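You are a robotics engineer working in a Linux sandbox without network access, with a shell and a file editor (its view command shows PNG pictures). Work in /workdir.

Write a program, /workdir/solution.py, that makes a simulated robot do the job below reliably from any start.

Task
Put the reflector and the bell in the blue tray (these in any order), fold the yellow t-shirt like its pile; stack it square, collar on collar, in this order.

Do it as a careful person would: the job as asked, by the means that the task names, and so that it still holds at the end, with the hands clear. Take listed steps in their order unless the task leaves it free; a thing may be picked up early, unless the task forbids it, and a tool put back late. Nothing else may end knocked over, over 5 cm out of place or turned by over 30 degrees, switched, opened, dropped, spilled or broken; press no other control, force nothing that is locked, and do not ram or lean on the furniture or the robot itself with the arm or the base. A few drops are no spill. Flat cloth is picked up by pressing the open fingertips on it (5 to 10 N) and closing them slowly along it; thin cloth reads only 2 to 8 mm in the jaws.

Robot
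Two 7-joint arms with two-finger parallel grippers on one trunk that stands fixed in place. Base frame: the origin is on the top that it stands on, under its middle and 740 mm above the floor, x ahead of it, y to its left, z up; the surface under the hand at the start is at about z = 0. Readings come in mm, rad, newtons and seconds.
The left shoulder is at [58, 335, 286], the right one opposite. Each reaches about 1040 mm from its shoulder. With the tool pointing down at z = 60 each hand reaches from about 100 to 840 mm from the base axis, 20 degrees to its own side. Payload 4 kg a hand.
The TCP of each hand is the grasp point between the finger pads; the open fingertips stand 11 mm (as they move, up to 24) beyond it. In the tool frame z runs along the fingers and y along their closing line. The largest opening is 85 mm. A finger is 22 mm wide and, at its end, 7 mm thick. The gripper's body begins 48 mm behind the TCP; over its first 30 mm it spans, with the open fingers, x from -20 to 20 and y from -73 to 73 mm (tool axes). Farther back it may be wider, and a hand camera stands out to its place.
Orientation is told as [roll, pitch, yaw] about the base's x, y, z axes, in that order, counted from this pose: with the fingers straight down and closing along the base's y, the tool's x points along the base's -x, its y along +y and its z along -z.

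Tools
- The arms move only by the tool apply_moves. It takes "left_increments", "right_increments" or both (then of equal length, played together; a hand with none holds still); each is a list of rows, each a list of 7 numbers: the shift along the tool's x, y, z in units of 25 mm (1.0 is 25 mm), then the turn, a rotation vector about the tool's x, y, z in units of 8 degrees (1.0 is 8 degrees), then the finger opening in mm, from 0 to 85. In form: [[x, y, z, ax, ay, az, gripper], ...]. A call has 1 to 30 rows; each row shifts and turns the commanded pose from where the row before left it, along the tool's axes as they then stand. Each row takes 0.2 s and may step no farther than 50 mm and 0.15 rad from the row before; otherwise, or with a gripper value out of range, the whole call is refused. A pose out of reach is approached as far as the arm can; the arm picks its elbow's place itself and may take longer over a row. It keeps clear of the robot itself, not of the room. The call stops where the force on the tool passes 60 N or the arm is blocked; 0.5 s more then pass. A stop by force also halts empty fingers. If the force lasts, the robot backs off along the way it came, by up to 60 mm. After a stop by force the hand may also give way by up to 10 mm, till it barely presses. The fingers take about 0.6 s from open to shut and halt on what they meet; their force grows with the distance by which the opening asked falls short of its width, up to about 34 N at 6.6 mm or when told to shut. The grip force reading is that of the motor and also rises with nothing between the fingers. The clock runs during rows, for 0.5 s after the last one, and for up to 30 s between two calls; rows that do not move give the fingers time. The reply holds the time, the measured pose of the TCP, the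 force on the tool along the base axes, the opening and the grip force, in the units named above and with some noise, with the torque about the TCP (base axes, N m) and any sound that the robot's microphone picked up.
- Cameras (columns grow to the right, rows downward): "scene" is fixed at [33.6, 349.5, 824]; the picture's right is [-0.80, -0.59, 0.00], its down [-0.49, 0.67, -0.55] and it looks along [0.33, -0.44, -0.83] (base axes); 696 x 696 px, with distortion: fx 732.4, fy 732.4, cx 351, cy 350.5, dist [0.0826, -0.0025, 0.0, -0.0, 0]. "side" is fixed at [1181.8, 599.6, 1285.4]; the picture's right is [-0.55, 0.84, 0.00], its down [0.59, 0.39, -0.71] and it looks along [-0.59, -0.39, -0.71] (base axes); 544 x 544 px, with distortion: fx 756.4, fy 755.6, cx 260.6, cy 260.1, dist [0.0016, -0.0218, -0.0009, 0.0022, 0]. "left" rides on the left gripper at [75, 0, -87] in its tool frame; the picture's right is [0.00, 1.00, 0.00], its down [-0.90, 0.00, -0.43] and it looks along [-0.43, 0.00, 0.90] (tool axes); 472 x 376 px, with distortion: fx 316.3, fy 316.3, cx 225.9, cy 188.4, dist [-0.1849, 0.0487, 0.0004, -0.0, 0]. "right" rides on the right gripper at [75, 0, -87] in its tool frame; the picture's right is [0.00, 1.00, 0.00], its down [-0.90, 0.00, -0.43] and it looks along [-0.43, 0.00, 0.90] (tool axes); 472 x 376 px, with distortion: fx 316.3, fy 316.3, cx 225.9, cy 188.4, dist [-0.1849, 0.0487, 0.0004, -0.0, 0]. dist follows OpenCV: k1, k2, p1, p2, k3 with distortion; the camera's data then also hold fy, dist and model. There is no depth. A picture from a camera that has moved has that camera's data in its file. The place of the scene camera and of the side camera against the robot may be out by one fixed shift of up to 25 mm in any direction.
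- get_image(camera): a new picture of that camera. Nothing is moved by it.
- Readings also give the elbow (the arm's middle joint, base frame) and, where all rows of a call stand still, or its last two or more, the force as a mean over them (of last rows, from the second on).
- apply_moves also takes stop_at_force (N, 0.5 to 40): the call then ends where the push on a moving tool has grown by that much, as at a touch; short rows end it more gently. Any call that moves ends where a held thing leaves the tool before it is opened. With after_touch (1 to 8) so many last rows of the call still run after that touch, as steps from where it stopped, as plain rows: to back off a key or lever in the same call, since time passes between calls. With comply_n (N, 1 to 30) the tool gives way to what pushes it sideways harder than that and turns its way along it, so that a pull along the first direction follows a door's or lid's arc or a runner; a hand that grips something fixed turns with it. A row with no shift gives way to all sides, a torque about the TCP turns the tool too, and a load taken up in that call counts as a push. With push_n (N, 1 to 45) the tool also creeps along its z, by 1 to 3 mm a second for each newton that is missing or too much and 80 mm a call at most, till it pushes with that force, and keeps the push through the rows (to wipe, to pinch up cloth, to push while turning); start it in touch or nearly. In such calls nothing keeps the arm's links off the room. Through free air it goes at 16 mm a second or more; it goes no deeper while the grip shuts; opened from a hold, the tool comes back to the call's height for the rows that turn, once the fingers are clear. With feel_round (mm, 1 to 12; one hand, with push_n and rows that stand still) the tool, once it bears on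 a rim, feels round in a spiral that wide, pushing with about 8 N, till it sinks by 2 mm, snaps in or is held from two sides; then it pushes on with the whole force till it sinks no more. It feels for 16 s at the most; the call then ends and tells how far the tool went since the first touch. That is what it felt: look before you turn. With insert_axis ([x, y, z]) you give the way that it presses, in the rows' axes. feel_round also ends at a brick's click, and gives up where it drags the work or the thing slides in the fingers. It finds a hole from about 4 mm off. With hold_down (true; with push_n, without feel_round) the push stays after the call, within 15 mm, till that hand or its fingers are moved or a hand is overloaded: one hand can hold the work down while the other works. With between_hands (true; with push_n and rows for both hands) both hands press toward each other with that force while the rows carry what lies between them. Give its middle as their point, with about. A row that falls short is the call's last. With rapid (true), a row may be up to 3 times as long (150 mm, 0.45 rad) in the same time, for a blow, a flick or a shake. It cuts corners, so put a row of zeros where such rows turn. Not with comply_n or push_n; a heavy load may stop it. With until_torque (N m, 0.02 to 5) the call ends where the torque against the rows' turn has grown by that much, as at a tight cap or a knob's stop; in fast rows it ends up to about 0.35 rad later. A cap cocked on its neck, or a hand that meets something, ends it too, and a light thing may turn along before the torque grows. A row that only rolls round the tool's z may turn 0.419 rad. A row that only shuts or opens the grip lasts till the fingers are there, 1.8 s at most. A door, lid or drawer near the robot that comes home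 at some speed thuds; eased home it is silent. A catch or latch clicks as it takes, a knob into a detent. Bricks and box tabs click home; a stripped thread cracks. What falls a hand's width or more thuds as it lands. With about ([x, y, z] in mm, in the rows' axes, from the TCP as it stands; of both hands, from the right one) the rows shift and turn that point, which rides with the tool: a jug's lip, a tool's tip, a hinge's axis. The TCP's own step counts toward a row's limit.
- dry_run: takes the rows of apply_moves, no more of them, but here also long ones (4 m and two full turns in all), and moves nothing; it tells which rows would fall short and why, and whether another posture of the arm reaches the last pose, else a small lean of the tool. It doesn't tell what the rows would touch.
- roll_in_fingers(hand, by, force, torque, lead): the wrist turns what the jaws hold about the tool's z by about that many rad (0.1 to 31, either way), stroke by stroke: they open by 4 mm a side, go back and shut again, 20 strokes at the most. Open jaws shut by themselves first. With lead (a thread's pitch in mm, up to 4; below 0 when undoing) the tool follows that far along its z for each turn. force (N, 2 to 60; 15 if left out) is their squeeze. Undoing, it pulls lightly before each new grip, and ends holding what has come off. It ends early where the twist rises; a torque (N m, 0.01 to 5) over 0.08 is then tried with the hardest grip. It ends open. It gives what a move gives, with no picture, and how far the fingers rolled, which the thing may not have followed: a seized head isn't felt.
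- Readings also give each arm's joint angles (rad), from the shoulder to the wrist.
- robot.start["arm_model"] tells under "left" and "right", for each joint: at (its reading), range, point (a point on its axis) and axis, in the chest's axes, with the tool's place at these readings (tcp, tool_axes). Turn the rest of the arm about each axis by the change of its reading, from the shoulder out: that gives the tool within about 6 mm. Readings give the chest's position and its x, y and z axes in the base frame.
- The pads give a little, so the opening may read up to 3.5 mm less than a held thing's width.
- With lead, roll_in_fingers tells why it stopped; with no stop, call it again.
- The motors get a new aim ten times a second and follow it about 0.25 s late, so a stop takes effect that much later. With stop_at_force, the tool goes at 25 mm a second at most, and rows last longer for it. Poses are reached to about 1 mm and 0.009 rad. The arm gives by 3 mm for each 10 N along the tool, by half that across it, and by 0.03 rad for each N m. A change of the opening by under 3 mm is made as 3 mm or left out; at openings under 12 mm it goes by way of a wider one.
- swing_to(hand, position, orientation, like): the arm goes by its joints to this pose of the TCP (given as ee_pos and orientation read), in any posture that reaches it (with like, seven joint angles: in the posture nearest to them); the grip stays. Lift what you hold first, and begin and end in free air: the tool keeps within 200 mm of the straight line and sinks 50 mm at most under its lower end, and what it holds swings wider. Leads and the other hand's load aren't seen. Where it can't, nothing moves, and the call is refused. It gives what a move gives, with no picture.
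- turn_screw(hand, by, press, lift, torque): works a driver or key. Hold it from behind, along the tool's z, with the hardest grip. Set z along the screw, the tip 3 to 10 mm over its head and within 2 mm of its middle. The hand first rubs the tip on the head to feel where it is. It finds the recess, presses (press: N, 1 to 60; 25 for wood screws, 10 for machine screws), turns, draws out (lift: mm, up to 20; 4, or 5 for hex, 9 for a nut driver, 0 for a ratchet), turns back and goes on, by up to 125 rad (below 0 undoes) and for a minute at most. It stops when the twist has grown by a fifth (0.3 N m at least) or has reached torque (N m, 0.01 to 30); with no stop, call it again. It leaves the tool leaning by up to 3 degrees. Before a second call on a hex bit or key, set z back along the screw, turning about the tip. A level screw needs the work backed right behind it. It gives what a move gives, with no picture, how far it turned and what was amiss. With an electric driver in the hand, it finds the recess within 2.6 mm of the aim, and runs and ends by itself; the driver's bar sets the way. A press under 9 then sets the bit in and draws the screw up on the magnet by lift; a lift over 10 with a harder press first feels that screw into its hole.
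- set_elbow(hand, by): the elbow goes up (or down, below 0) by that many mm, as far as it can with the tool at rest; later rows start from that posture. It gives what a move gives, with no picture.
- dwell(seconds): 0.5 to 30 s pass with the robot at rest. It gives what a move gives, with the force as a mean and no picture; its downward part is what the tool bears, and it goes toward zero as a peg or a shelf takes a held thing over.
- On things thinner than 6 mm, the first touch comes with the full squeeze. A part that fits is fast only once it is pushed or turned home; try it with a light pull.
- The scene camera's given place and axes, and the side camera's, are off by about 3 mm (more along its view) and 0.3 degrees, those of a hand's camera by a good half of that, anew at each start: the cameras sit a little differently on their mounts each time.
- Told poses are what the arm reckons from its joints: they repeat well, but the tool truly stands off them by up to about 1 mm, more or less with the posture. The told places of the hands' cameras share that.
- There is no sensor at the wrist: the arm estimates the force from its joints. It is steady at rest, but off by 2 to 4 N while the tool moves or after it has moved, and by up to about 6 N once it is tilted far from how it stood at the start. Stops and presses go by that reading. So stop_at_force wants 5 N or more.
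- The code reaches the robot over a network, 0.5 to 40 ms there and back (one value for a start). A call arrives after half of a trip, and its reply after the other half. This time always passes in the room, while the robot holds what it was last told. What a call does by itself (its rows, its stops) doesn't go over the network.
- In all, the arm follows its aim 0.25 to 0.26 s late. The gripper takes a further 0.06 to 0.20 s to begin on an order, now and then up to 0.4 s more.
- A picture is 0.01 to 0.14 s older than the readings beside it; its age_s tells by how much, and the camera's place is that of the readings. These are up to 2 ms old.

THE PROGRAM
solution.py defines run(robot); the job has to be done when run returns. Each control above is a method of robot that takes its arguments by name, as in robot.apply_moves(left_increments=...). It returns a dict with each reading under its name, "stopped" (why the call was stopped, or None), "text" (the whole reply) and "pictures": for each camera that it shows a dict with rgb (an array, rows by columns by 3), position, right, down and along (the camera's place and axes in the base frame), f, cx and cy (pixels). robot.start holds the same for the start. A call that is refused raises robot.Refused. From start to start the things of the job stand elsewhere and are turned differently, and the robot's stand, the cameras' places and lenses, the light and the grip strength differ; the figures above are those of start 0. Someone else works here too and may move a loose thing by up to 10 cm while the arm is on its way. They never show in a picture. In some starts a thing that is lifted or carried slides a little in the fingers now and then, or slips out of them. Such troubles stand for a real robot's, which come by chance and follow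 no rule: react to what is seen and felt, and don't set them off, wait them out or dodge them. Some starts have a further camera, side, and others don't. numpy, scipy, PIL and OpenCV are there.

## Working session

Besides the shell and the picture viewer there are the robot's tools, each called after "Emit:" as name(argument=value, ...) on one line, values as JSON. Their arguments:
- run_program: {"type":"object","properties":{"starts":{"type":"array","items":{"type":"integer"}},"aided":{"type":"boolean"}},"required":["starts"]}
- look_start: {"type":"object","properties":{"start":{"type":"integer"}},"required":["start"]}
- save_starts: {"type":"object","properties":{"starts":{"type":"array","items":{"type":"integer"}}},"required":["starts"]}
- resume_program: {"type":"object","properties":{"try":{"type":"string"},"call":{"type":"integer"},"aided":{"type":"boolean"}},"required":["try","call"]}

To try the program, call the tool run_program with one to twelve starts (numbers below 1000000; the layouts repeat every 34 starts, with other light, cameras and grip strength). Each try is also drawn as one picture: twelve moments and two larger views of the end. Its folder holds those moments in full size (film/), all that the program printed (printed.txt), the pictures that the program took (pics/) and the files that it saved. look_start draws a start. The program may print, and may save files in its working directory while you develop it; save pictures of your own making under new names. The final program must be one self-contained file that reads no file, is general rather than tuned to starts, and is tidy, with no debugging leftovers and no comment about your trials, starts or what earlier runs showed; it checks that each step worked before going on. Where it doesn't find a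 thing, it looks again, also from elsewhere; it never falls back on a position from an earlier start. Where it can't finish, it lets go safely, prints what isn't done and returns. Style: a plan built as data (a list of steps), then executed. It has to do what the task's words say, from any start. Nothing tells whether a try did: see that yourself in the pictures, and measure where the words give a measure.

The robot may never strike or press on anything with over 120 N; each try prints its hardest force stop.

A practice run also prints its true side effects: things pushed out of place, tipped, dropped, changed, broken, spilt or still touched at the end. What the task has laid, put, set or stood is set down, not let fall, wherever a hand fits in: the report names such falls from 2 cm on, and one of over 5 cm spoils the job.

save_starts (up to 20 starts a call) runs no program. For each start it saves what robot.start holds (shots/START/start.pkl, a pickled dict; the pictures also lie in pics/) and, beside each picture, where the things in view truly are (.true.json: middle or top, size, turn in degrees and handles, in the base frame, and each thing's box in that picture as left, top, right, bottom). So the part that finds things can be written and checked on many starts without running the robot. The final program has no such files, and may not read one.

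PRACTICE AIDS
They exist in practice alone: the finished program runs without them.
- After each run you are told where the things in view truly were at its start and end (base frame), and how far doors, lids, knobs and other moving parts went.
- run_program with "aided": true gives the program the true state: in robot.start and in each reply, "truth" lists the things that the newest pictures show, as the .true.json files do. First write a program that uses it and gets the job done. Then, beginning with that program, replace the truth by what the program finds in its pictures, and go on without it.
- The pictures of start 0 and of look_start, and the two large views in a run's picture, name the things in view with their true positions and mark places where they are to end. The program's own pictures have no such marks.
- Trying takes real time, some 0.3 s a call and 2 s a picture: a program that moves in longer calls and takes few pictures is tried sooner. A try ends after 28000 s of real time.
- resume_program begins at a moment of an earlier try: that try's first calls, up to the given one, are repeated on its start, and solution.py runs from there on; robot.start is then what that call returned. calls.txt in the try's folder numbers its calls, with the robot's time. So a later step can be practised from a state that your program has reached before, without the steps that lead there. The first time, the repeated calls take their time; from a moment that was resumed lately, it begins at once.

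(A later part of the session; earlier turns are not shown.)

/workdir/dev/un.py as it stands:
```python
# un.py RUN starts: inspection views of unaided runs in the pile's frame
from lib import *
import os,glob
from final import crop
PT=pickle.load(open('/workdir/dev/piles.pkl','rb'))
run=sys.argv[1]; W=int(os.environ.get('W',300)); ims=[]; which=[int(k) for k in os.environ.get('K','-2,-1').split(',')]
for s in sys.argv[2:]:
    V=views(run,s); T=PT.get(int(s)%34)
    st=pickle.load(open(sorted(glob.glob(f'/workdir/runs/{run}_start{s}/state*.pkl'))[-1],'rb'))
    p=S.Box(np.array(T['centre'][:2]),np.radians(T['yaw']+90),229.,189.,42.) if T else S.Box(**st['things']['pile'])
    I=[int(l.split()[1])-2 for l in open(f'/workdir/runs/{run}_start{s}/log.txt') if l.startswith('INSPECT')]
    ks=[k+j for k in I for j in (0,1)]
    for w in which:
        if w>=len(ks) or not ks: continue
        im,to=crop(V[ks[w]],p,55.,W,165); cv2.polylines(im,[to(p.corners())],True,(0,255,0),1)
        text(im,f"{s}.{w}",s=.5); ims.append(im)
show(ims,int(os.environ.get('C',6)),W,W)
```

Emit:
run_program(starts=[692,693,694,695,696,697,698,699,700,701,702,703])

```text
start 692: the program ran to its end; ended at 324 s after 132 calls; force stops 0; side effects: none; picture: runs/027_start692/film.png
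truly, at the start (base frame, mm): reflector middle [373.0, -561.0, 12.0], turned -112.0 degrees; club tray top [215.0, -685.0, 4.0], turned 90.0 degrees; bell middle [362.0, -715.0, 18.0], turned -85.0 degrees; yellow t-shirt middle [283.0, -360.0, 32.0], its own corners (two of the hem, then the upper outer ends) [[365.0, -328.0, 2.0], [298.0, -360.0, 2.0], [211.0, -278.0, 1.0], [360.0, -417.0, 1.0]], the middle of its top edge [193.0, -363.0, 2.0], 21% lying open; blue tray middle [215.0, -685.0, 18.0], turned 90.0 degrees; folded yellow t-shirt middle [226.0, 65.0, 31.0], turned 113.0 degrees; folded yellow t-shirt middle [224.0, 74.0, 10.0], turned 110.0 degrees
truly, at the end (base frame, mm): reflector middle [255.0, -689.0, 16.0], turned -180.0 degrees; club tray top [215.0, -685.0, 4.0], turned 90.0 degrees; bell middle [177.0, -689.0, 22.0], turned -3.0 degrees; yellow t-shirt middle [240.0, 68.0, 55.0], its own corners (two of the hem, then the upper outer ends) [[176.0, -9.0, 50.0], [147.0, 57.0, 48.0], [228.0, 47.0, 62.0], [199.0, 69.0, 49.0]], the middle of its top edge [128.0, 29.0, 43.0], 29% lying open
SETBACK put_in_tray the reflector is not in the fingers

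PASS 1 [2.9, 2.5] [1.4, 1.4] [2.2, 2.5] [3.6, 2.5] [2.5, 2.9] [7.2, 7.2] | neck,chest,juts [8.0, 1.0] [11.0, 3.0] [6.0, 5.0, 10.0, -1.0] top None The job is done.

start 693: the program ran to its end; ended at 355 s after 150 calls; force stops 0; side effects: none; picture: runs/027_start693/film.png
truly, at the start (base frame, mm): reflector middle [309.0, 96.0, 12.0], turned -123.0 degrees; club tray top [215.0, -85.0, 4.0], turned 90.0 degrees; bell middle [368.0, -131.0, 18.0], turned 152.0 degrees; yellow t-shirt middle [359.0, 277.0, 32.0], its own corners (two of the hem, then the upper outer ends) [[444.0, 302.0, 2.0], [374.0, 276.0, 2.0], [296.0, 366.0, 1.0], [431.0, 214.0, 1.0]], the middle of its top edge [269.0, 284.0, 2.0], 21% lying open; blue tray middle [215.0, -85.0, 18.0], turned 90.0 degrees
truly, at the end (base frame, mm): reflector middle [255.0, -86.0, 16.0], turned -180.0 degrees; club tray top [215.0, -85.0, 4.0], turned 90.0 degrees; bell middle [169.0, -87.0, 22.0], turned -180.0 degrees; yellow t-shirt middle [183.0, 520.0, 54.0], its own corners (two of the hem, then the upper outer ends) [[106.0, 511.0, 43.0], [139.0, 584.0, 49.0], [116.0, 516.0, 63.0], [140.0, 548.0, 54.0]], the middle of its top edge [74.0, 561.0, 43.0], 30% lying open
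SETBACK put_in_tray the move ended early: stopped in row 5 (left hand): the held thing left the tool; the commanded pose is now the measured one

PASS 1 [4.0, 2.9] [1.6, 2.4] [1.9, 1.2] LOST [3.1, 2.4] [1.9, 6.0] [7.2, 7.6] | neck,chest,juts [-13.0, -8.0] [-4.0, 0.0] [-11.0, 25.0, 12.0, 20.0] top None | neck,chest,juts [-8.0, -9.0] [6.0, 0.0] [-9.0, 21.0, 12.0, 20.0] top None The job is done.

start 694: the program ran to its end; ended at 336 s after 125 calls; force stops 0; side effects: none; picture: runs/027_start694/film.png
truly, at the start (base frame, mm): reflector middle [413.0, -133.0, 12.0], turned 10.0 degrees; club tray top [315.0, -335.0, 4.0], turned 90.0 degrees; bell middle [407.0, -455.0, 18.0], turned -19.0 degrees; yellow t-shirt middle [456.0, 58.0, 32.0], its own corners (two of the hem, then the upper outer ends) [[535.0, 97.0, 2.0], [471.0, 60.0, 2.0], [378.0, 134.0, 1.0], [537.0, 8.0, 1.0]], the middle of its top edge [366.0, 49.0, 2.0], 21% lying open; blue tray middle [315.0, -335.0, 18.0], turned 90.0 degrees
truly, at the end (base frame, mm): reflector middle [274.0, -334.0, 16.0], turned 0.0 degrees; club tray top [315.0, -335.0, 4.0], turned 90.0 degrees; bell middle [359.0, -331.0, 22.0], turned -4.0 degrees; yellow t-shirt middle [305.0, 378.0, 54.0], its own corners (two of the hem, then the upper outer ends) [[234.0, 262.0, 46.0], [229.0, 377.0, 50.0], [280.0, 348.0, 54.0], [264.0, 424.0, 57.0]], the middle of its top edge [195.0, 344.0, 43.0], 28% lying open; folded yellow t-shirt middle [292.0, 375.0, 31.0], turned 104.0 degrees; blue tray middle [315.0, -335.0, 18.0], turned 90.0 degrees; folded yellow t-shirt middle [290.0, 377.0, 10.0], turned 101.0 degrees

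PASS 1 [4.0, 4.7] [2.5, 2.5] [4.7, 2.2] [3.2, 5.0] [2.5, 6.1] [7.2, 7.2] | neck,chest,juts [13.0, 5.0] [5.0, 1.0] [5.0, 12.0, 11.0, 12.0] top None The job is done.

start 695: the program ran to its end; ended at 347 s after 140 calls; force stops 0; side effects: none; picture: runs/027_start695/film.png
truly, at the start (base frame, mm): reflector middle [403.0, -10.0, 12.0], turned 180.0 degrees; club tray top [215.0, -185.0, 4.0], turned 90.0 degrees; bell middle [415.0, -177.0, 18.0], turned -65.0 degrees; yellow t-shirt middle [213.0, 173.0, 32.0], its own corners (two of the hem, then the upper outer ends) [[299.0, 156.0, 2.0], [226.0, 165.0, 2.0], [196.0, 281.0, 1.0], [248.0, 84.0, 1.0]], the middle of its top edge [135.0, 220.0, 2.0], 21% lying open; blue tray middle [215.0, -185.0, 18.0], turned 90.0 degrees
truly, at the end (base frame, mm): reflector middle [182.0, -184.0, 16.0], turned 89.0 degrees; club tray top [215.0, -185.0, 4.0], turned 90.0 degrees; bell middle [254.0, -187.0, 22.0], turned 0.0 degrees; yellow t-shirt middle [204.0, 539.0, 54.0], its own corners (two of the hem, then the upper outer ends) [[125.0, 564.0, 52.0], [176.0, 615.0, 56.0], [148.0, 546.0, 64.0], [173.0, 588.0, 50.0]], the middle of its top edge [96.0, 592.0, 43.0], 30% lying open; blue tray middle [215.0, -185.0, 18.0], turned 90.0 degrees
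SETBACK put_in_tray the reflector is not in the fingers

PASS 1 [2.7, 2.3] [4.7, 2.3] [1.6, 2.0] [2.3, 3.9] [2.3, 2.7] [5.9, 6.6] | neck,chest,juts [-3.0, -0.0] [-2.0, 6.0] [-3.0, 16.0, 1.0, 15.0] top None The job is done.

start 696: the program ran to its end; ended at 325 s after 124 calls; force stops 0; side effects: none; picture: runs/027_start696/film.png
truly, at the start (base frame, mm): reflector middle [380.0, -325.0, 12.0], turned -74.0 degrees; club tray top [315.0, -185.0, 4.0], turned 90.0 degrees; bell middle [508.0, -296.0, 18.0], turned 152.0 degrees; yellow t-shirt middle [340.0, 179.0, 32.0], its own corners (two of the hem, then the upper outer ends) [[427.0, 198.0, 2.0], [356.0, 177.0, 2.0], [283.0, 272.0, 1.0], [408.0, 111.0, 1.0]], the middle of its top edge [251.0, 192.0, 2.0], 21% lying open; blue tray middle [315.0, -185.0, 18.0], turned 90.0 degrees
truly, at the end (base frame, mm): reflector middle [278.0, -185.0, 16.0], turned 0.0 degrees; club tray top [315.0, -185.0, 4.0], turned 90.0 degrees; bell middle [351.0, -185.0, 22.0], turned -179.0 degrees; yellow t-shirt middle [443.0, 537.0, 55.0], its own corners (two of the hem, then the upper outer ends) [[363.0, 489.0, 44.0], [357.0, 558.0, 55.0], [428.0, 519.0, 51.0], [404.0, 574.0, 56.0]], the middle of its top edge [341.0, 530.0, 43.0], 26% lying open; folded yellow t-shirt middle [427.0, 536.0, 31.0], turned 96.0 degrees; blue tray middle [315.0, -185.0, 18.0], turned 90.0 degrees; folded yellow t-shirt middle [425.0, 541.0, 10.0], turned 93.0 degrees

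PASS 1 [5.3, 2.4] [4.1, 2.4] [2.9, 4.1] [5.3, 2.4] [3.1, 4.1] [8.4, 7.9] | neck,chest,juts [-0.0, -1.0] [2.0, 2.0] [-4.0, 3.0, -2.0, 8.0] top None The job is done.

start 697: the program ran to its end; ended at 637 s after 254 calls; force stops 0; side effects: none; picture: runs/027_start697/film.png
truly, at the start (base frame, mm): reflector middle [493.0, -18.0, 12.0], turned 17.0 degrees; club tray top [265.0, -135.0, 4.0], turned 90.0 degrees; bell middle [484.0, 93.0, 18.0], turned 120.0 degrees; yellow t-shirt middle [335.0, 258.0, 32.0], its own corners (two of the hem, then the upper outer ends) [[412.0, 301.0, 2.0], [350.0, 261.0, 2.0], [253.0, 330.0, 1.0], [419.0, 213.0, 1.0]], the middle of its top edge [246.0, 244.0, 2.0], 21% lying open; blue tray middle [265.0, -135.0, 18.0], turned 90.0 degrees
truly, at the end (base frame, mm): reflector middle [227.0, -132.0, 16.0], turned 0.0 degrees; club tray top [265.0, -135.0, 4.0], turned 90.0 degrees; bell middle [297.0, -134.0, 22.0], turned -176.0 degrees; yellow t-shirt middle [359.0, 486.0, 55.0], its own corners (two of the hem, then the upper outer ends) [[246.0, 498.0, 43.0], [332.0, 554.0, 52.0], [309.0, 485.0, 58.0], [322.0, 544.0, 61.0]], the middle of its top edge [261.0, 551.0, 43.0], 29% lying open; folded yellow t-shirt middle [349.0, 478.0, 31.0], turned 58.0 degrees; folded yellow t-shirt middle [356.0, 480.0, 10.0], turned 56.0 degrees; blue tray middle [265.0, -135.0, 18.0], turned 90.0 degrees
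SETBACK put_in_tray the reflector is not in the fingers

PASS 1 [3.2, 5.8] [6.4, 7.0] [2.9, 5.8] [7.0, 1.9] [1.9, 6.4] [7.7, 7.0] | neck,chest,juts [32.0, -26.0] [37.0, -6.0] [23.0, 5.0, -5.0, 21.0] top None | neck,chest,juts [35.0, -4.0] [41.0, 7.0] [18.0, 2.0, 2.0, 9.0] top None | neck,chest,juts [32.0, -9.0] [35.0, 4.0] [22.0, 5.0, 2.0, 13.0] top None SETBACK square_up the shirt does not lie square on the pile

PASS 2 [3.8, 2.6] [6.7, 6.1] LOST [5.8, 5.8] [6.1, 3.2] [3.2, 6.1] [3.5, 2.6] [6.7, 3.2] [7.0, 5.8] [3.8, 3.2] [9.0, 7.7] | neck,chest,juts [12.0, -12.0] [12.0, -0.0] [11.0, 6.0, -3.0, 16.0] top None The job is done.

start 698: the program ran to its end; ended at 340 s after 133 calls; force stops 0; side effects: none; picture: runs/027_start698/film.png
truly, at the start (base frame, mm): reflector middle [440.0, -14.0, 12.0], turned -129.0 degrees; club tray top [265.0, -135.0, 4.0], turned 90.0 degrees; bell middle [409.0, 81.0, 18.0], turned -168.0 degrees; yellow t-shirt middle [289.0, 224.0, 32.0], its own corners (two of the hem, then the upper outer ends) [[377.0, 218.0, 2.0], [303.0, 218.0, 2.0], [259.0, 329.0, 1.0], [335.0, 140.0, 1.0]], the middle of its top edge [206.0, 261.0, 2.0], 21% lying open; blue tray middle [265.0, -135.0, 18.0], turned 90.0 degrees; folded yellow t-shirt middle [294.0, 497.0, 31.0], turned 87.0 degrees; folded yellow t-shirt middle [296.0, 508.0, 10.0], turned 84.0 degrees
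truly, at the end (base frame, mm): reflector middle [300.0, -132.0, 16.0], turned -180.0 degrees; club tray top [265.0, -135.0, 4.0], turned 90.0 degrees; bell middle [221.0, -136.0, 22.0], turned -178.0 degrees; yellow t-shirt middle [299.0, 504.0, 54.0], its own corners (two of the hem, then the upper outer ends) [[220.0, 484.0, 47.0], [232.0, 556.0, 45.0], [247.0, 479.0, 64.0], [269.0, 541.0, 50.0]], the middle of its top edge [173.0, 493.0, 41.0], 30% lying open; folded yellow t-shirt middle [294.0, 497.0, 31.0], turned 87.0 degrees; folded yellow t-shirt middle [296.0, 508.0, 10.0], turned 84.0 degrees; blue tray middle [265.0, -135.0, 18.0], turned 90.0 degrees

PASS 1 [4.3, 2.5] [3.2, 4.7] [2.5, 1.4] [3.2, 2.5] [3.6, 4.3] [7.6, 8.6] | neck,chest,juts [7.0, 29.0] [9.0, 11.0] [17.0, 8.0, 13.0, 6.0] top None | neck,chest,juts [11.0, 10.0] [11.0, 3.0] [21.0, 9.0, 1.0, 6.0] top None The job is done.

start 699: the program ran to its end; ended at 368 s after 144 calls; force stops 0; side effects: none; picture: runs/027_start699/film.png
truly, at the start (base frame, mm): reflector middle [440.0, 4.0, 12.0], turned 172.0 degrees; club tray top [333.0, -199.0, 4.0], turned 87.0 degrees; bell middle [480.0, -229.0, 18.0], turned 117.0 degrees; yellow t-shirt middle [300.0, 227.0, 32.0], its own corners (two of the hem, then the upper outer ends) [[387.0, 238.0, 2.0], [315.0, 224.0, 2.0], [251.0, 324.0, 1.0], [361.0, 153.0, 1.0]], the middle of its top edge [212.0, 248.0, 2.0], 21% lying open; blue tray middle [333.0, -199.0, 18.0], turned 87.0 degrees
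truly, at the end (base frame, mm): reflector middle [295.0, -198.0, 16.0], turned 177.0 degrees; club tray top [333.0, -199.0, 4.0], turned 87.0 degrees; bell middle [363.0, -201.0, 22.0], turned 178.0 degrees; yellow t-shirt middle [325.0, 567.0, 55.0], its own corners (two of the hem, then the upper outer ends) [[294.0, 514.0, 46.0], [256.0, 584.0, 48.0], [296.0, 513.0, 61.0], [287.0, 557.0, 51.0]], the middle of its top edge [210.0, 501.0, 42.0], 29% lying open; blue tray middle [333.0, -199.0, 18.0], turned 87.0 degrees; folded yellow t-shirt middle [316.0, 560.0, 31.0], turned 115.0 degrees; folded yellow t-shirt middle [314.0, 570.0, 10.0], turned 112.0 degrees

PASS 1 [3.6, 2.0] [1.7, 3.3] [3.3, 2.3] [2.3, 2.6] [5.6, 5.6] [7.3, 7.3] | neck,chest,juts [5.0, 54.0] [14.0, 17.0] [15.0, 20.0, 16.0, 12.0] top None | neck,chest,juts [5.0, 30.0] [13.0, 6.0] [17.0, 14.0, 14.0, 12.0] top None | neck,chest,juts [10.0, 6.0] [15.0, -3.0] [19.0, 7.0, 1.0, 12.0] top None The job is done.

start 700: the program ran to its end; ended at 621 s after 213 calls; force stops 0; side effects: none; picture: runs/027_start700/film.png
truly, at the start (base frame, mm): reflector middle [321.0, -139.0, 12.0], turned -86.0 degrees; club tray top [165.0, -135.0, 4.0], turned 90.0 degrees; bell middle [336.0, -285.0, 18.0], turned 7.0 degrees; yellow t-shirt middle [278.0, 177.0, 32.0], its own corners (two of the hem, then the upper outer ends) [[363.0, 153.0, 2.0], [290.0, 168.0, 2.0], [271.0, 286.0, 1.0], [305.0, 85.0, 1.0]], the middle of its top edge [205.0, 230.0, 2.0], 21% lying open; blue tray middle [165.0, -135.0, 18.0], turned 90.0 degrees
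truly, at the end (base frame, mm): reflector middle [120.0, -141.0, 16.0], turned 2.0 degrees; club tray top [161.0, -139.0, 4.0], turned 92.0 degrees; bell middle [207.0, -139.0, 22.0], turned -1.0 degrees; yellow t-shirt middle [313.0, 100.0, 7.0], its own corners (two of the hem, then the upper outer ends) [[94.0, 90.0, 28.0], [97.0, 116.0, 21.0], [432.0, 64.0, 10.0], [443.0, 65.0, 19.0]], the middle of its top edge [468.0, 96.0, -47.0], 42% lying open; blue tray middle [161.0, -139.0, 18.0], turned 92.0 degrees
SETBACK put_in_tray the bell is not in the fingers

PASS 1 [3.9, 2.3] [3.6, 3.1] [2.9, 4.4] [2.1, 3.6] [6.5, 4.7] [6.5, 8.1] | neck,chest,juts [-2.0, -28.0] [-1.0, -13.0] [5.0, 25.0, 1.0, 31.0] top None | neck,chest,juts [-1.0, -8.0] [-1.0, -0.0] [3.0, 26.0, 8.0, 24.0] top None SETBACK square_up the shirt does not lie square on the pile

PASS 2 [7.5, 7.3] [4.4, 2.3] [4.7, 1.6] LOST SETBACK fold_side the move ended early: out of reach
SETBACK fold_side the move ended early: out of reach
SETBACK fold_side the move ended early: out of reach

PASS 3 SETBACK spread_shirt the shirt is out of reach
[2.3, 2.3] [2.3, 4.4] [6.0, 2.3] [3.6, 4.4] TOO MANY

start 701: the program ran to its end; ended at 366 s after 145 calls; force stops 0; side effects: none; picture: runs/027_start701/film.png
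truly, at the start (base frame, mm): reflector middle [351.0, -92.0, 12.0], turned 105.0 degrees; club tray top [215.0, -185.0, 4.0], turned 90.0 degrees; bell middle [432.0, -230.0, 18.0], turned 26.0 degrees; yellow t-shirt middle [271.0, 105.0, 32.0], its own corners (two of the hem, then the upper outer ends) [[358.0, 90.0, 2.0], [284.0, 97.0, 2.0], [253.0, 212.0, 1.0], [308.0, 17.0, 1.0]], the middle of its top edge [193.0, 150.0, 2.0], 21% lying open; blue tray middle [215.0, -185.0, 18.0], turned 90.0 degrees
truly, at the end (base frame, mm): reflector middle [177.0, -185.0, 16.0], turned -180.0 degrees; club tray top [215.0, -185.0, 4.0], turned 90.0 degrees; bell middle [260.0, -188.0, 22.0], turned -2.0 degrees; yellow t-shirt middle [216.0, 500.0, 54.0], its own corners (two of the hem, then the upper outer ends) [[142.0, 461.0, 45.0], [162.0, 550.0, 50.0], [166.0, 476.0, 62.0], [163.0, 506.0, 61.0]], the middle of its top edge [86.0, 505.0, 43.0], 30% lying open; blue tray middle [215.0, -185.0, 18.0], turned 90.0 degrees; folded yellow t-shirt middle [195.0, 496.0, 31.0], turned 90.0 degrees

PASS 1 [3.6, 2.5] [1.4, 2.2] [4.7, 3.2] [2.5, 2.9] [2.2, 3.2] [7.2, 7.9] | neck,chest,juts [11.0, -25.0] [13.0, -5.0] [4.0, 15.0, -1.0, 21.0] top None | neck,chest,juts [20.0, -10.0] [17.0, 1.0] [6.0, 15.0, -2.0, 19.0] top None | neck,chest,juts [9.0, -14.0] [5.0, -1.0] [4.0, 17.0, -1.0, 19.0] top None The job is done.

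start 702: the program ran to its end; ended at 334 s after 134 calls; force stops 0; side effects: none; picture: runs/027_start702/film.png
truly, at the start (base frame, mm): reflector middle [280.0, -264.0, 12.0], turned 57.0 degrees; club tray top [325.0, -130.0, 4.0], turned -96.0 degrees; bell middle [470.0, -128.0, 18.0], turned 7.0 degrees; yellow t-shirt middle [339.0, 267.0, 32.0], its own corners (two of the hem, then the upper outer ends) [[428.0, 266.0, 2.0], [354.0, 262.0, 2.0], [304.0, 370.0, 1.0], [390.0, 186.0, 1.0]], the middle of its top edge [255.0, 299.0, 2.0], 22% lying open; blue tray middle [325.0, -130.0, 18.0], turned -96.0 degrees
truly, at the end (base frame, mm): reflector middle [282.0, -128.0, 16.0], turned -7.0 degrees; club tray top [325.0, -130.0, 4.0], turned -96.0 degrees; bell middle [368.0, -134.0, 22.0], turned -9.0 degrees; yellow t-shirt middle [301.0, 614.0, 54.0], its own corners (two of the hem, then the upper outer ends) [[224.0, 601.0, 52.0], [212.0, 676.0, 50.0], [266.0, 573.0, 61.0], [263.0, 655.0, 54.0]], the middle of its top edge [187.0, 622.0, 43.0], 28% lying open; blue tray middle [325.0, -130.0, 18.0], turned -96.0 degrees

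PASS 1 [2.0, 4.4] [2.4, 2.8] [2.0, 1.6] [2.4, 2.4] [2.0, 2.4] [6.4, 6.8] | neck,chest,juts [2.0, 14.0] [1.0, 6.0] [3.0, 12.0, 16.0, 4.0] top None The job is done.

start 703: the program ran to its end; ended at 322 s after 126 calls; force stops 0; side effects: none; picture: runs/027_start703/film.png
truly, at the start (base frame, mm): reflector middle [466.0, -191.0, 12.0], turned 139.0 degrees; club tray top [315.0, -185.0, 4.0], turned 90.0 degrees; bell middle [545.0, -287.0, 18.0], turned 169.0 degrees; yellow t-shirt middle [357.0, 121.0, 32.0], its own corners (two of the hem, then the upper outer ends) [[444.0, 112.0, 2.0], [370.0, 114.0, 2.0], [331.0, 227.0, 1.0], [400.0, 35.0, 1.0]], the middle of its top edge [275.0, 160.0, 2.0], 22% lying open; blue tray middle [315.0, -185.0, 18.0], turned 90.0 degrees; folded yellow t-shirt middle [315.0, 449.0, 31.0], turned 121.0 degrees
truly, at the end (base frame, mm): reflector middle [277.0, -184.0, 16.0], turned 180.0 degrees; club tray top [315.0, -185.0, 4.0], turned 90.0 degrees; bell middle [344.0, -184.0, 22.0], turned -179.0 degrees; yellow t-shirt middle [317.0, 458.0, 55.0], its own corners (two of the hem, then the upper outer ends) [[265.0, 365.0, 45.0], [240.0, 444.0, 59.0], [301.0, 443.0, 56.0], [253.0, 462.0, 64.0]], the middle of its top edge [217.0, 402.0, 43.0], 27% lying open; folded yellow t-shirt middle [315.0, 449.0, 31.0], turned 121.0 degrees; folded yellow t-shirt middle [313.0, 461.0, 10.0], turned 118.0 degrees; blue tray middle [315.0, -185.0, 18.0], turned 90.0 degrees

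PASS 1 [3.1, 2.3] [2.3, 2.9] [5.2, 2.1] [2.3, 6.8] [2.3, 3.1] [7.5, 6.8] | neck,chest,juts [3.0, -7.0] [4.0, -1.0] [2.0, 15.0, -4.0, 11.0] top None The job is done.
```

```bash
cd /workdir/dev; export OMP_NUM_THREADS=1; python3 un.py 027 692 693 694 695 696 697 698 699 700 701 702 703; cp ../view/m.jpg ../view/n.jpg; W=270 C=7 python3 seq.py 027 697 700; grep -n "TEXT\|SETBACK\|^CARRY\|STEP" ../runs/027_start700/log.txt | cut -c1-420 | tail -32
```

```text
110:CARRY 88 1.5 {'left': [398.0, -116.0, 1.0, 179.0, -7.0, 0.0, 404.0, 136.0, 12.0, 179.0, -7.0, 0.0], 'right': [100.0, -28.0, 1.0, -151.0, -20.0, -11.0, 103.0, 92.0, 12.0, -151.0, -20.0, -11.0]}
121:STEP fold the shirt in half
123:CARRY 96 5.2 {'left': [108.0, 168.0, 1.0, 175.0, -38.0, -6.0, 375.0, 155.0, 28.0, 165.0, -41.0, -22.0], 'right': [98.0, 60.0, 1.0, -181.0, -22.0, 9.0, 374.0, 46.0, 28.0, -178.0, -23.0, 14.0]}
130:STEP stack the shirt on its pile
136:CARRY 105 32.8 {'left': [302.0, 172.0, 1.0, 237.0, -13.0, -37.0, 243.0, 600.0, 58.0, 225.0, -11.0, 11.0], 'right': [296.0, 48.0, 1.0, -93.0, 9.0, -0.0, 210.0, 481.0, 58.0, -111.0, -21.0, 30.0]}
144:STEP smooth the shirt
157:STEP have the shirt lie square on its pile
174:SETBACK Rumpled the shirt does not lie square on the pile
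176:STEP spread the shirt out, front down
177:CARRY 135 3.8 {'left': [243.0, 600.0, 43.0, 255.0, -13.0, -12.0, 409.0, 160.0, 16.0, 274.0, -29.0, -16.0], 'right': [210.0, 481.0, 43.0, -105.0, -3.0, 24.0, 409.0, 36.0, 16.0, -96.0, -28.0, 24.0]}
188:CARRY 143 3.9 {'left': [220.0, 166.0, 1.0, 225.0, -27.0, -27.0, 140.0, 170.0, 10.0, 231.0, -40.0, -24.0], 'right': [220.0, 30.0, 1.0, -90.0, 0.0, -8.0, 140.0, 26.0, 10.0, -90.0, 0.0, -8.0]}
198:CARRY 150 1.9 {'left': [436.0, 152.0, 1.0, 90.0, -0.0, 7.0, 105.0, 250.0, 10.0, 84.0, -28.0, 24.0], 'right': [436.0, -25.0, 1.0, -240.0, -11.0, 19.0, 105.0, -54.0, 10.0, -240.0, -13.0, -8.0]}
214:STEP fold the shirt's left side in
216:CARRY 162 4.6 {'left': [402.0, 342.0, 1.0, 191.0, -7.0, -1.0, 434.0, 183.0, 12.0, 191.0, -7.0, -1.0], 'right': [80.0, 258.0, 1.0, -199.0, -36.0, 12.0, 107.0, 123.0, 12.0, -204.0, -40.0, -0.0]}
219:   TEXT ["right hand out of reach, approached as far as the arm can: row 2 (row 2: the arm would meet the robot's body; short by 19.0 mm and 0.0 rad)"] [[-0.386, 0.682, -0.463, 2.046, 0.433, 0.648, -0.572], [1.004, 1.002, -0.321, 1.391, -0.504, 0.883, -1.164]]
220:SETBACK Setback the move ended early: out of reach
225:CARRY 167 3.9 {'left': [405.0, 343.0, 1.0, 191.0, -7.0, -1.0, 437.0, 183.0, 12.0, 191.0, -7.0, -1.0], 'right': [81.0, 257.0, 1.0, -199.0, -36.0, 12.0, 108.0, 125.0, 12.0, -204.0, -40.0, -0.0]}
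228:   TEXT ["right hand out of reach, approached as far as the arm can: row 2 (row 2: the arm would meet the robot's body; short by 12.0 mm and 0.0 rad)"] [[-0.389, 0.691, -0.471, 2.037, 0.454, 0.654, -0.592], [1.0, 1.007, -0.323, 1.403, -0.515, 0.867, -1.148]]
229:SETBACK Setback the move ended early: out of reach
234:CARRY 172 4.2 {'left': [404.0, 342.0, 1.0, 191.0, -7.0, -1.0, 436.0, 184.0, 12.0, 191.0, -7.0, -1.0], 'right': [81.0, 258.0, 1.0, -199.0, -36.0, 12.0, 108.0, 124.0, 12.0, -204.0, -40.0, -0.0]}
237:   TEXT ["right hand out of reach, approached as far as the arm can: row 2 (row 2: the arm would meet the robot's body; short by 17.0 mm and 0.0 rad)"] [[-0.379, 0.689, -0.464, 2.035, 0.442, 0.658, -0.593], [1.0, 1.0, -0.321, 1.395, -0.506, 0.883, -1.155]]
238:SETBACK Setback the move ended early: out of reach
240:STEP spread the shirt out, front down
244:CARRY 177 64.2 {'left': [118.0, 170.0, 1.0, 131.0, 47.0, -39.0, 532.0, 160.0, 16.0, 128.0, -8.0, -41.0], 'right': [143.0, 49.0, 1.0, -49.0, 7.0, 6.0, 532.0, 36.0, 16.0, -60.0, -13.0, -8.0]}
245:SETBACK Setback the shirt is out of reach
248:CARRY 178 4.9 {'left': [134.0, -41.0, 1.0, 105.0, -2.0, 7.0, 105.0, 250.0, 10.0, 21.0, -30.0, 21.0], 'right': [437.0, -39.0, 1.0, -165.0, 0.0, -0.0, 105.0, -54.0, 10.0, -255.0, -29.0, -8.0]}
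262:CARRY 188 4.0 {'left': [367.0, 304.0, 1.0, 192.0, -15.0, -3.0, 105.0, 250.0, 10.0, 270.0, -45.0, 0.0], 'right': [99.0, 247.0, 1.0, -183.0, -37.0, 2.0, 105.0, -54.0, 10.0, -95.0, -35.0, -31.0]}
275:STEP fold the shirt's left side in
277:CARRY 197 1.2 {'left': [432.0, 276.0, 1.0, 178.0, -7.0, 0.0, 425.0, 94.0, 12.0, 178.0, -7.0, 0.0], 'right': [110.0, 256.0, 1.0, -197.0, -29.0, 9.0, 105.0, 126.0, 12.0, -197.0, -29.0, 9.0]}
288:STEP fold the shirt's right side in
290:CARRY 205 1.6 {'left': [433.0, -85.0, 1.0, 178.0, -7.0, 0.0, 439.0, 99.0, 12.0, 178.0, -7.0, 0.0], 'right': [95.0, -26.0, 1.0, -152.0, -27.0, -14.0, 99.0, 77.0, 12.0, -152.0, -27.0, -14.0]}
301:STEP fold the shirt in half
```

View /workdir/view/n.jpg

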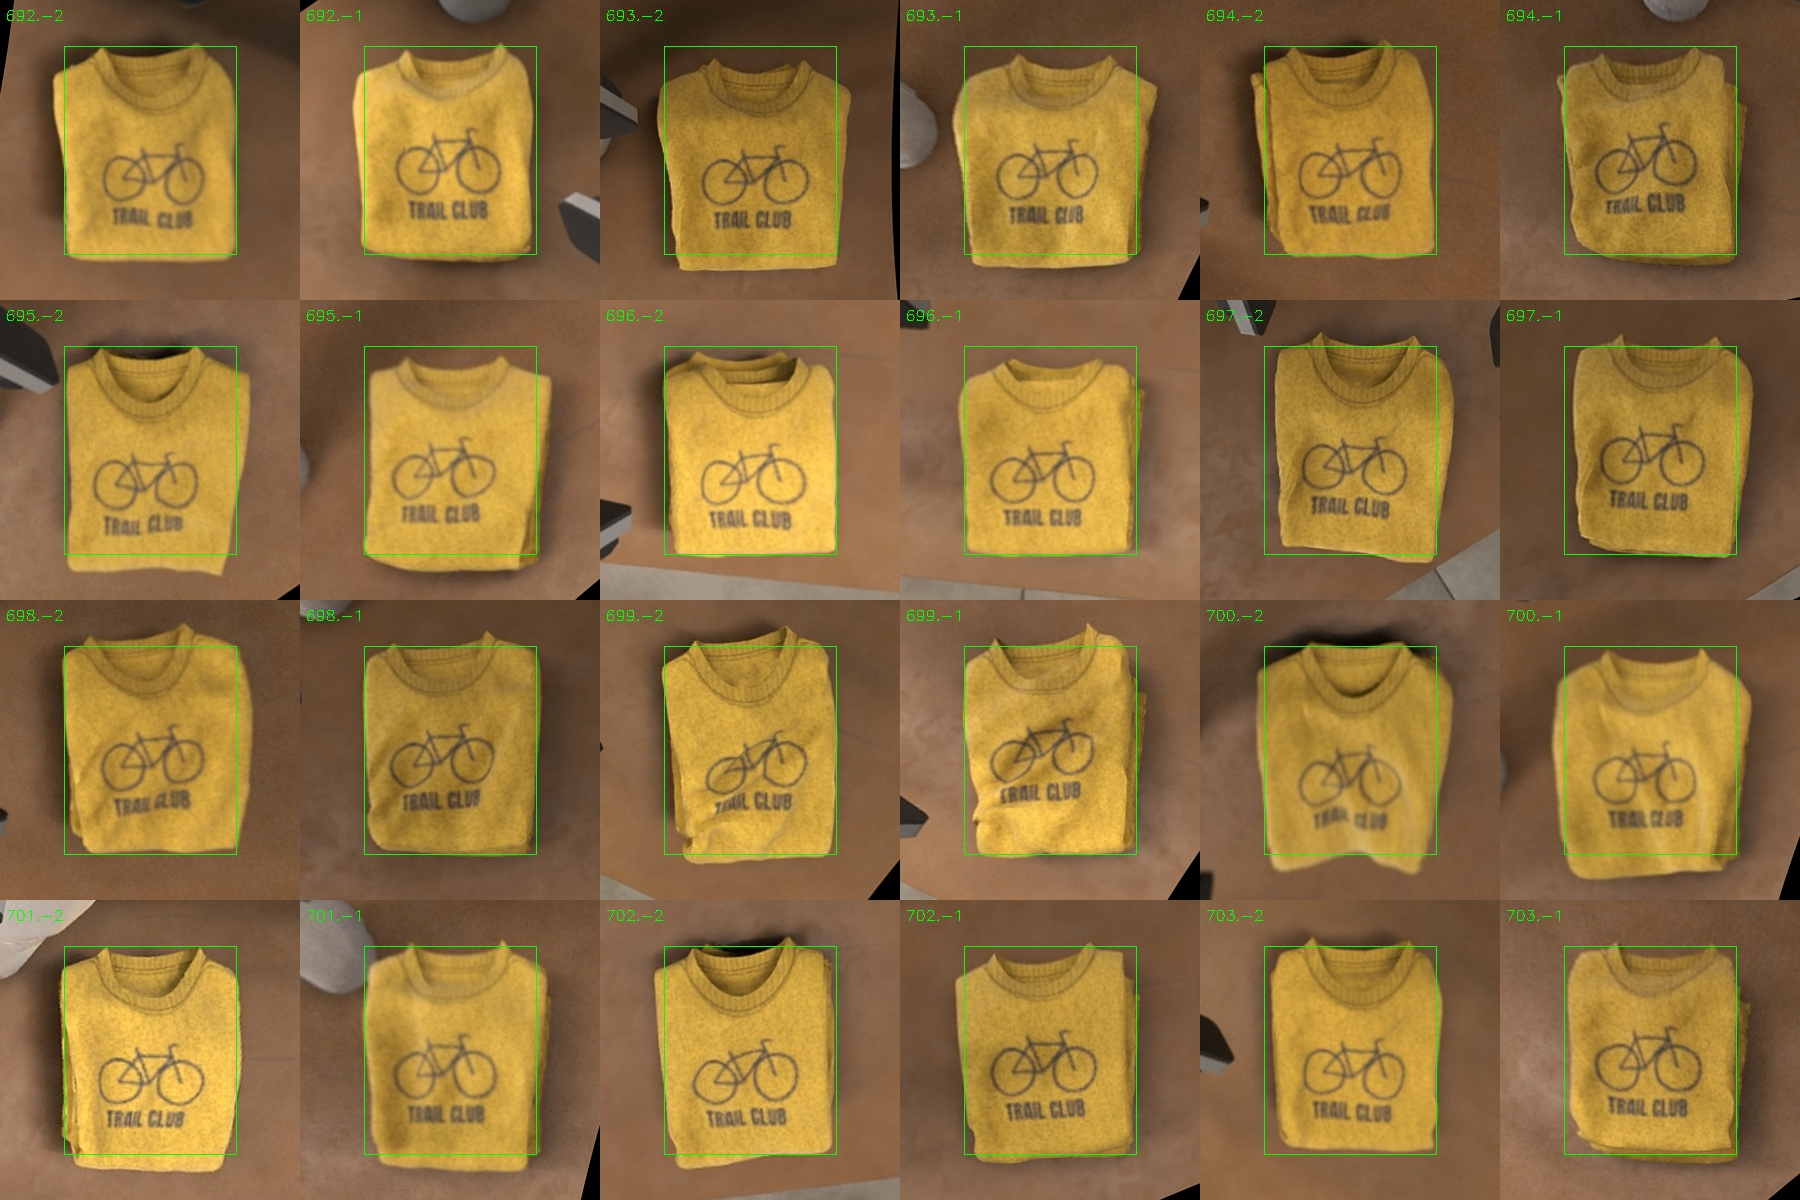

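View /workdir/view/m.jpg

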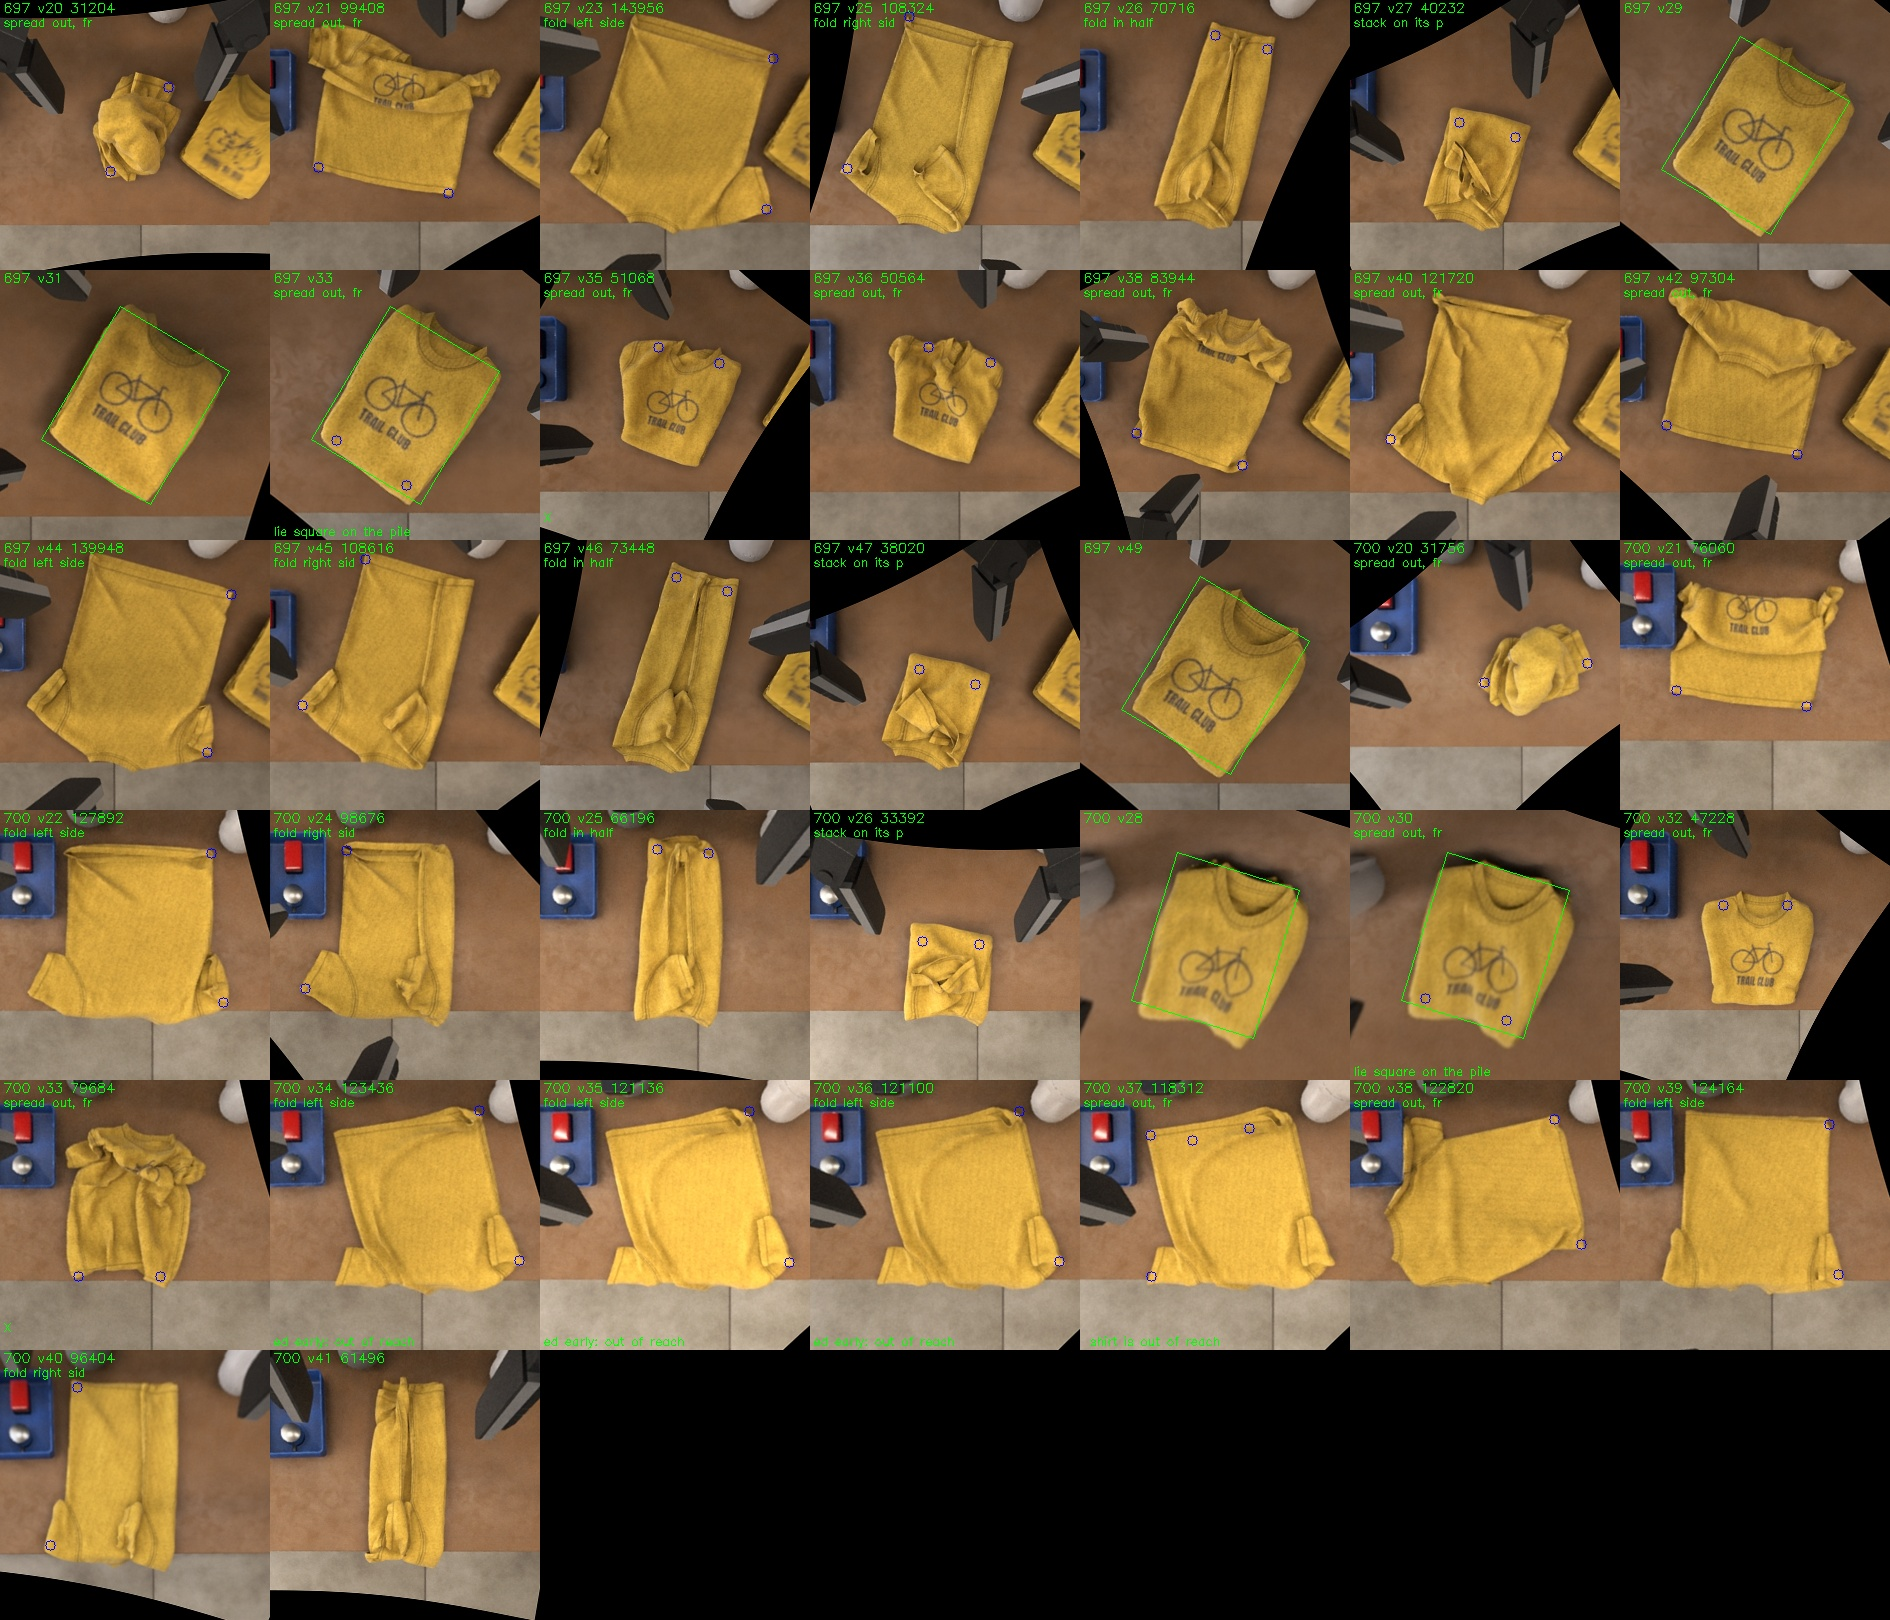

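```bash
cd /workdir; wc -l src/*.py; cat dev/build.sh; cat src/j_plan.py
```

```text
   90 src/a_head.py
  244 src/b_arm.py
  198 src/c_move.py
  152 src/d_look.py
  164 src/e_find.py
  207 src/f_scene.py
  163 src/g_cloth.py
  213 src/h_fold.py
  410 src/i_steps.py
   57 src/j_plan.py
 1898 total
#!/bin/bash
# usage: build.sh extra.py [src files glob]
cd /workdir; out=solution.py; : > $out
for f in ${SRC:-src/*.py} "$@"; do cat $f >> $out; printf '\n\n' >> $out; done
python3 - <<'P'
s=open('/workdir/solution.py').read().rstrip()+'\n'; open('/workdir/solution.py','w').write(s); compile(s,'solution.py','exec'); print(len(s.splitlines()),'lines')
P
# ---------------------------------------------------------------- the plan

@dataclass
class Step:
    aim: str
    action: callable
    arguments: tuple = ()
    needs_shape: bool = False   # whether the step builds on the shape that the shirt was given before


SPREAD = Step("spread the shirt out, front down", spread_shirt)
PLAN = [
    Step("look over the table", survey),
    *(Step(f"put the {name} in the tray", put_in_tray, (name,)) for name in SMALL_THINGS),
    SPREAD,
    Step("fold the shirt's left side in", fold_side, (1,), needs_shape=True),
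    Step("fold the shirt's right side in", fold_side, (-1,), needs_shape=True),
    Step("fold the shirt in half", fold_half, needs_shape=True),
    Step("stack the shirt on its pile", stack, needs_shape=True),
    Step("smooth the shirt", smooth, needs_shape=True),
    Step("have the shirt lie square on its pile", square_up, needs_shape=True),
    Step("check the things in the tray", keep_in_tray),
    Step("take the hands clear", clear_hands),
]
TRIES_PER_STEP, FRESH_STARTS = 4, 3


def carry_out(scene, step):
    """Try a step until it has worked; returns what kept it from working, or None."""
    problem = None
    for _ in range(TRIES_PER_STEP):
        try:
            return step.action(scene, *step.arguments)
        except Setback as setback:
            problem = setback
        with contextlib.suppress(Setback):
            let_go(scene.arms)
        if isinstance(problem, Rumpled) and step.needs_shape:
            break
    return problem


def run(robot):
    scene, index, fresh_starts = Scene(robot), 0, 0
    while index < len(PLAN):
        step = PLAN[index]
        problem = carry_out(scene, step)
        if not problem:
            index += 1
        elif step.needs_shape and fresh_starts < FRESH_STARTS and scene.carries < MOST_CARRIES - 10:
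            index, fresh_starts = PLAN.index(SPREAD), fresh_starts + 1
        else:
            print(f"Stopped, as {problem}. Not done:", "; ".join(step.aim for step in PLAN[index:-1]))
            with contextlib.suppress(Setback):
                clear_hands(scene)
            return
    print("The job is done.")
```

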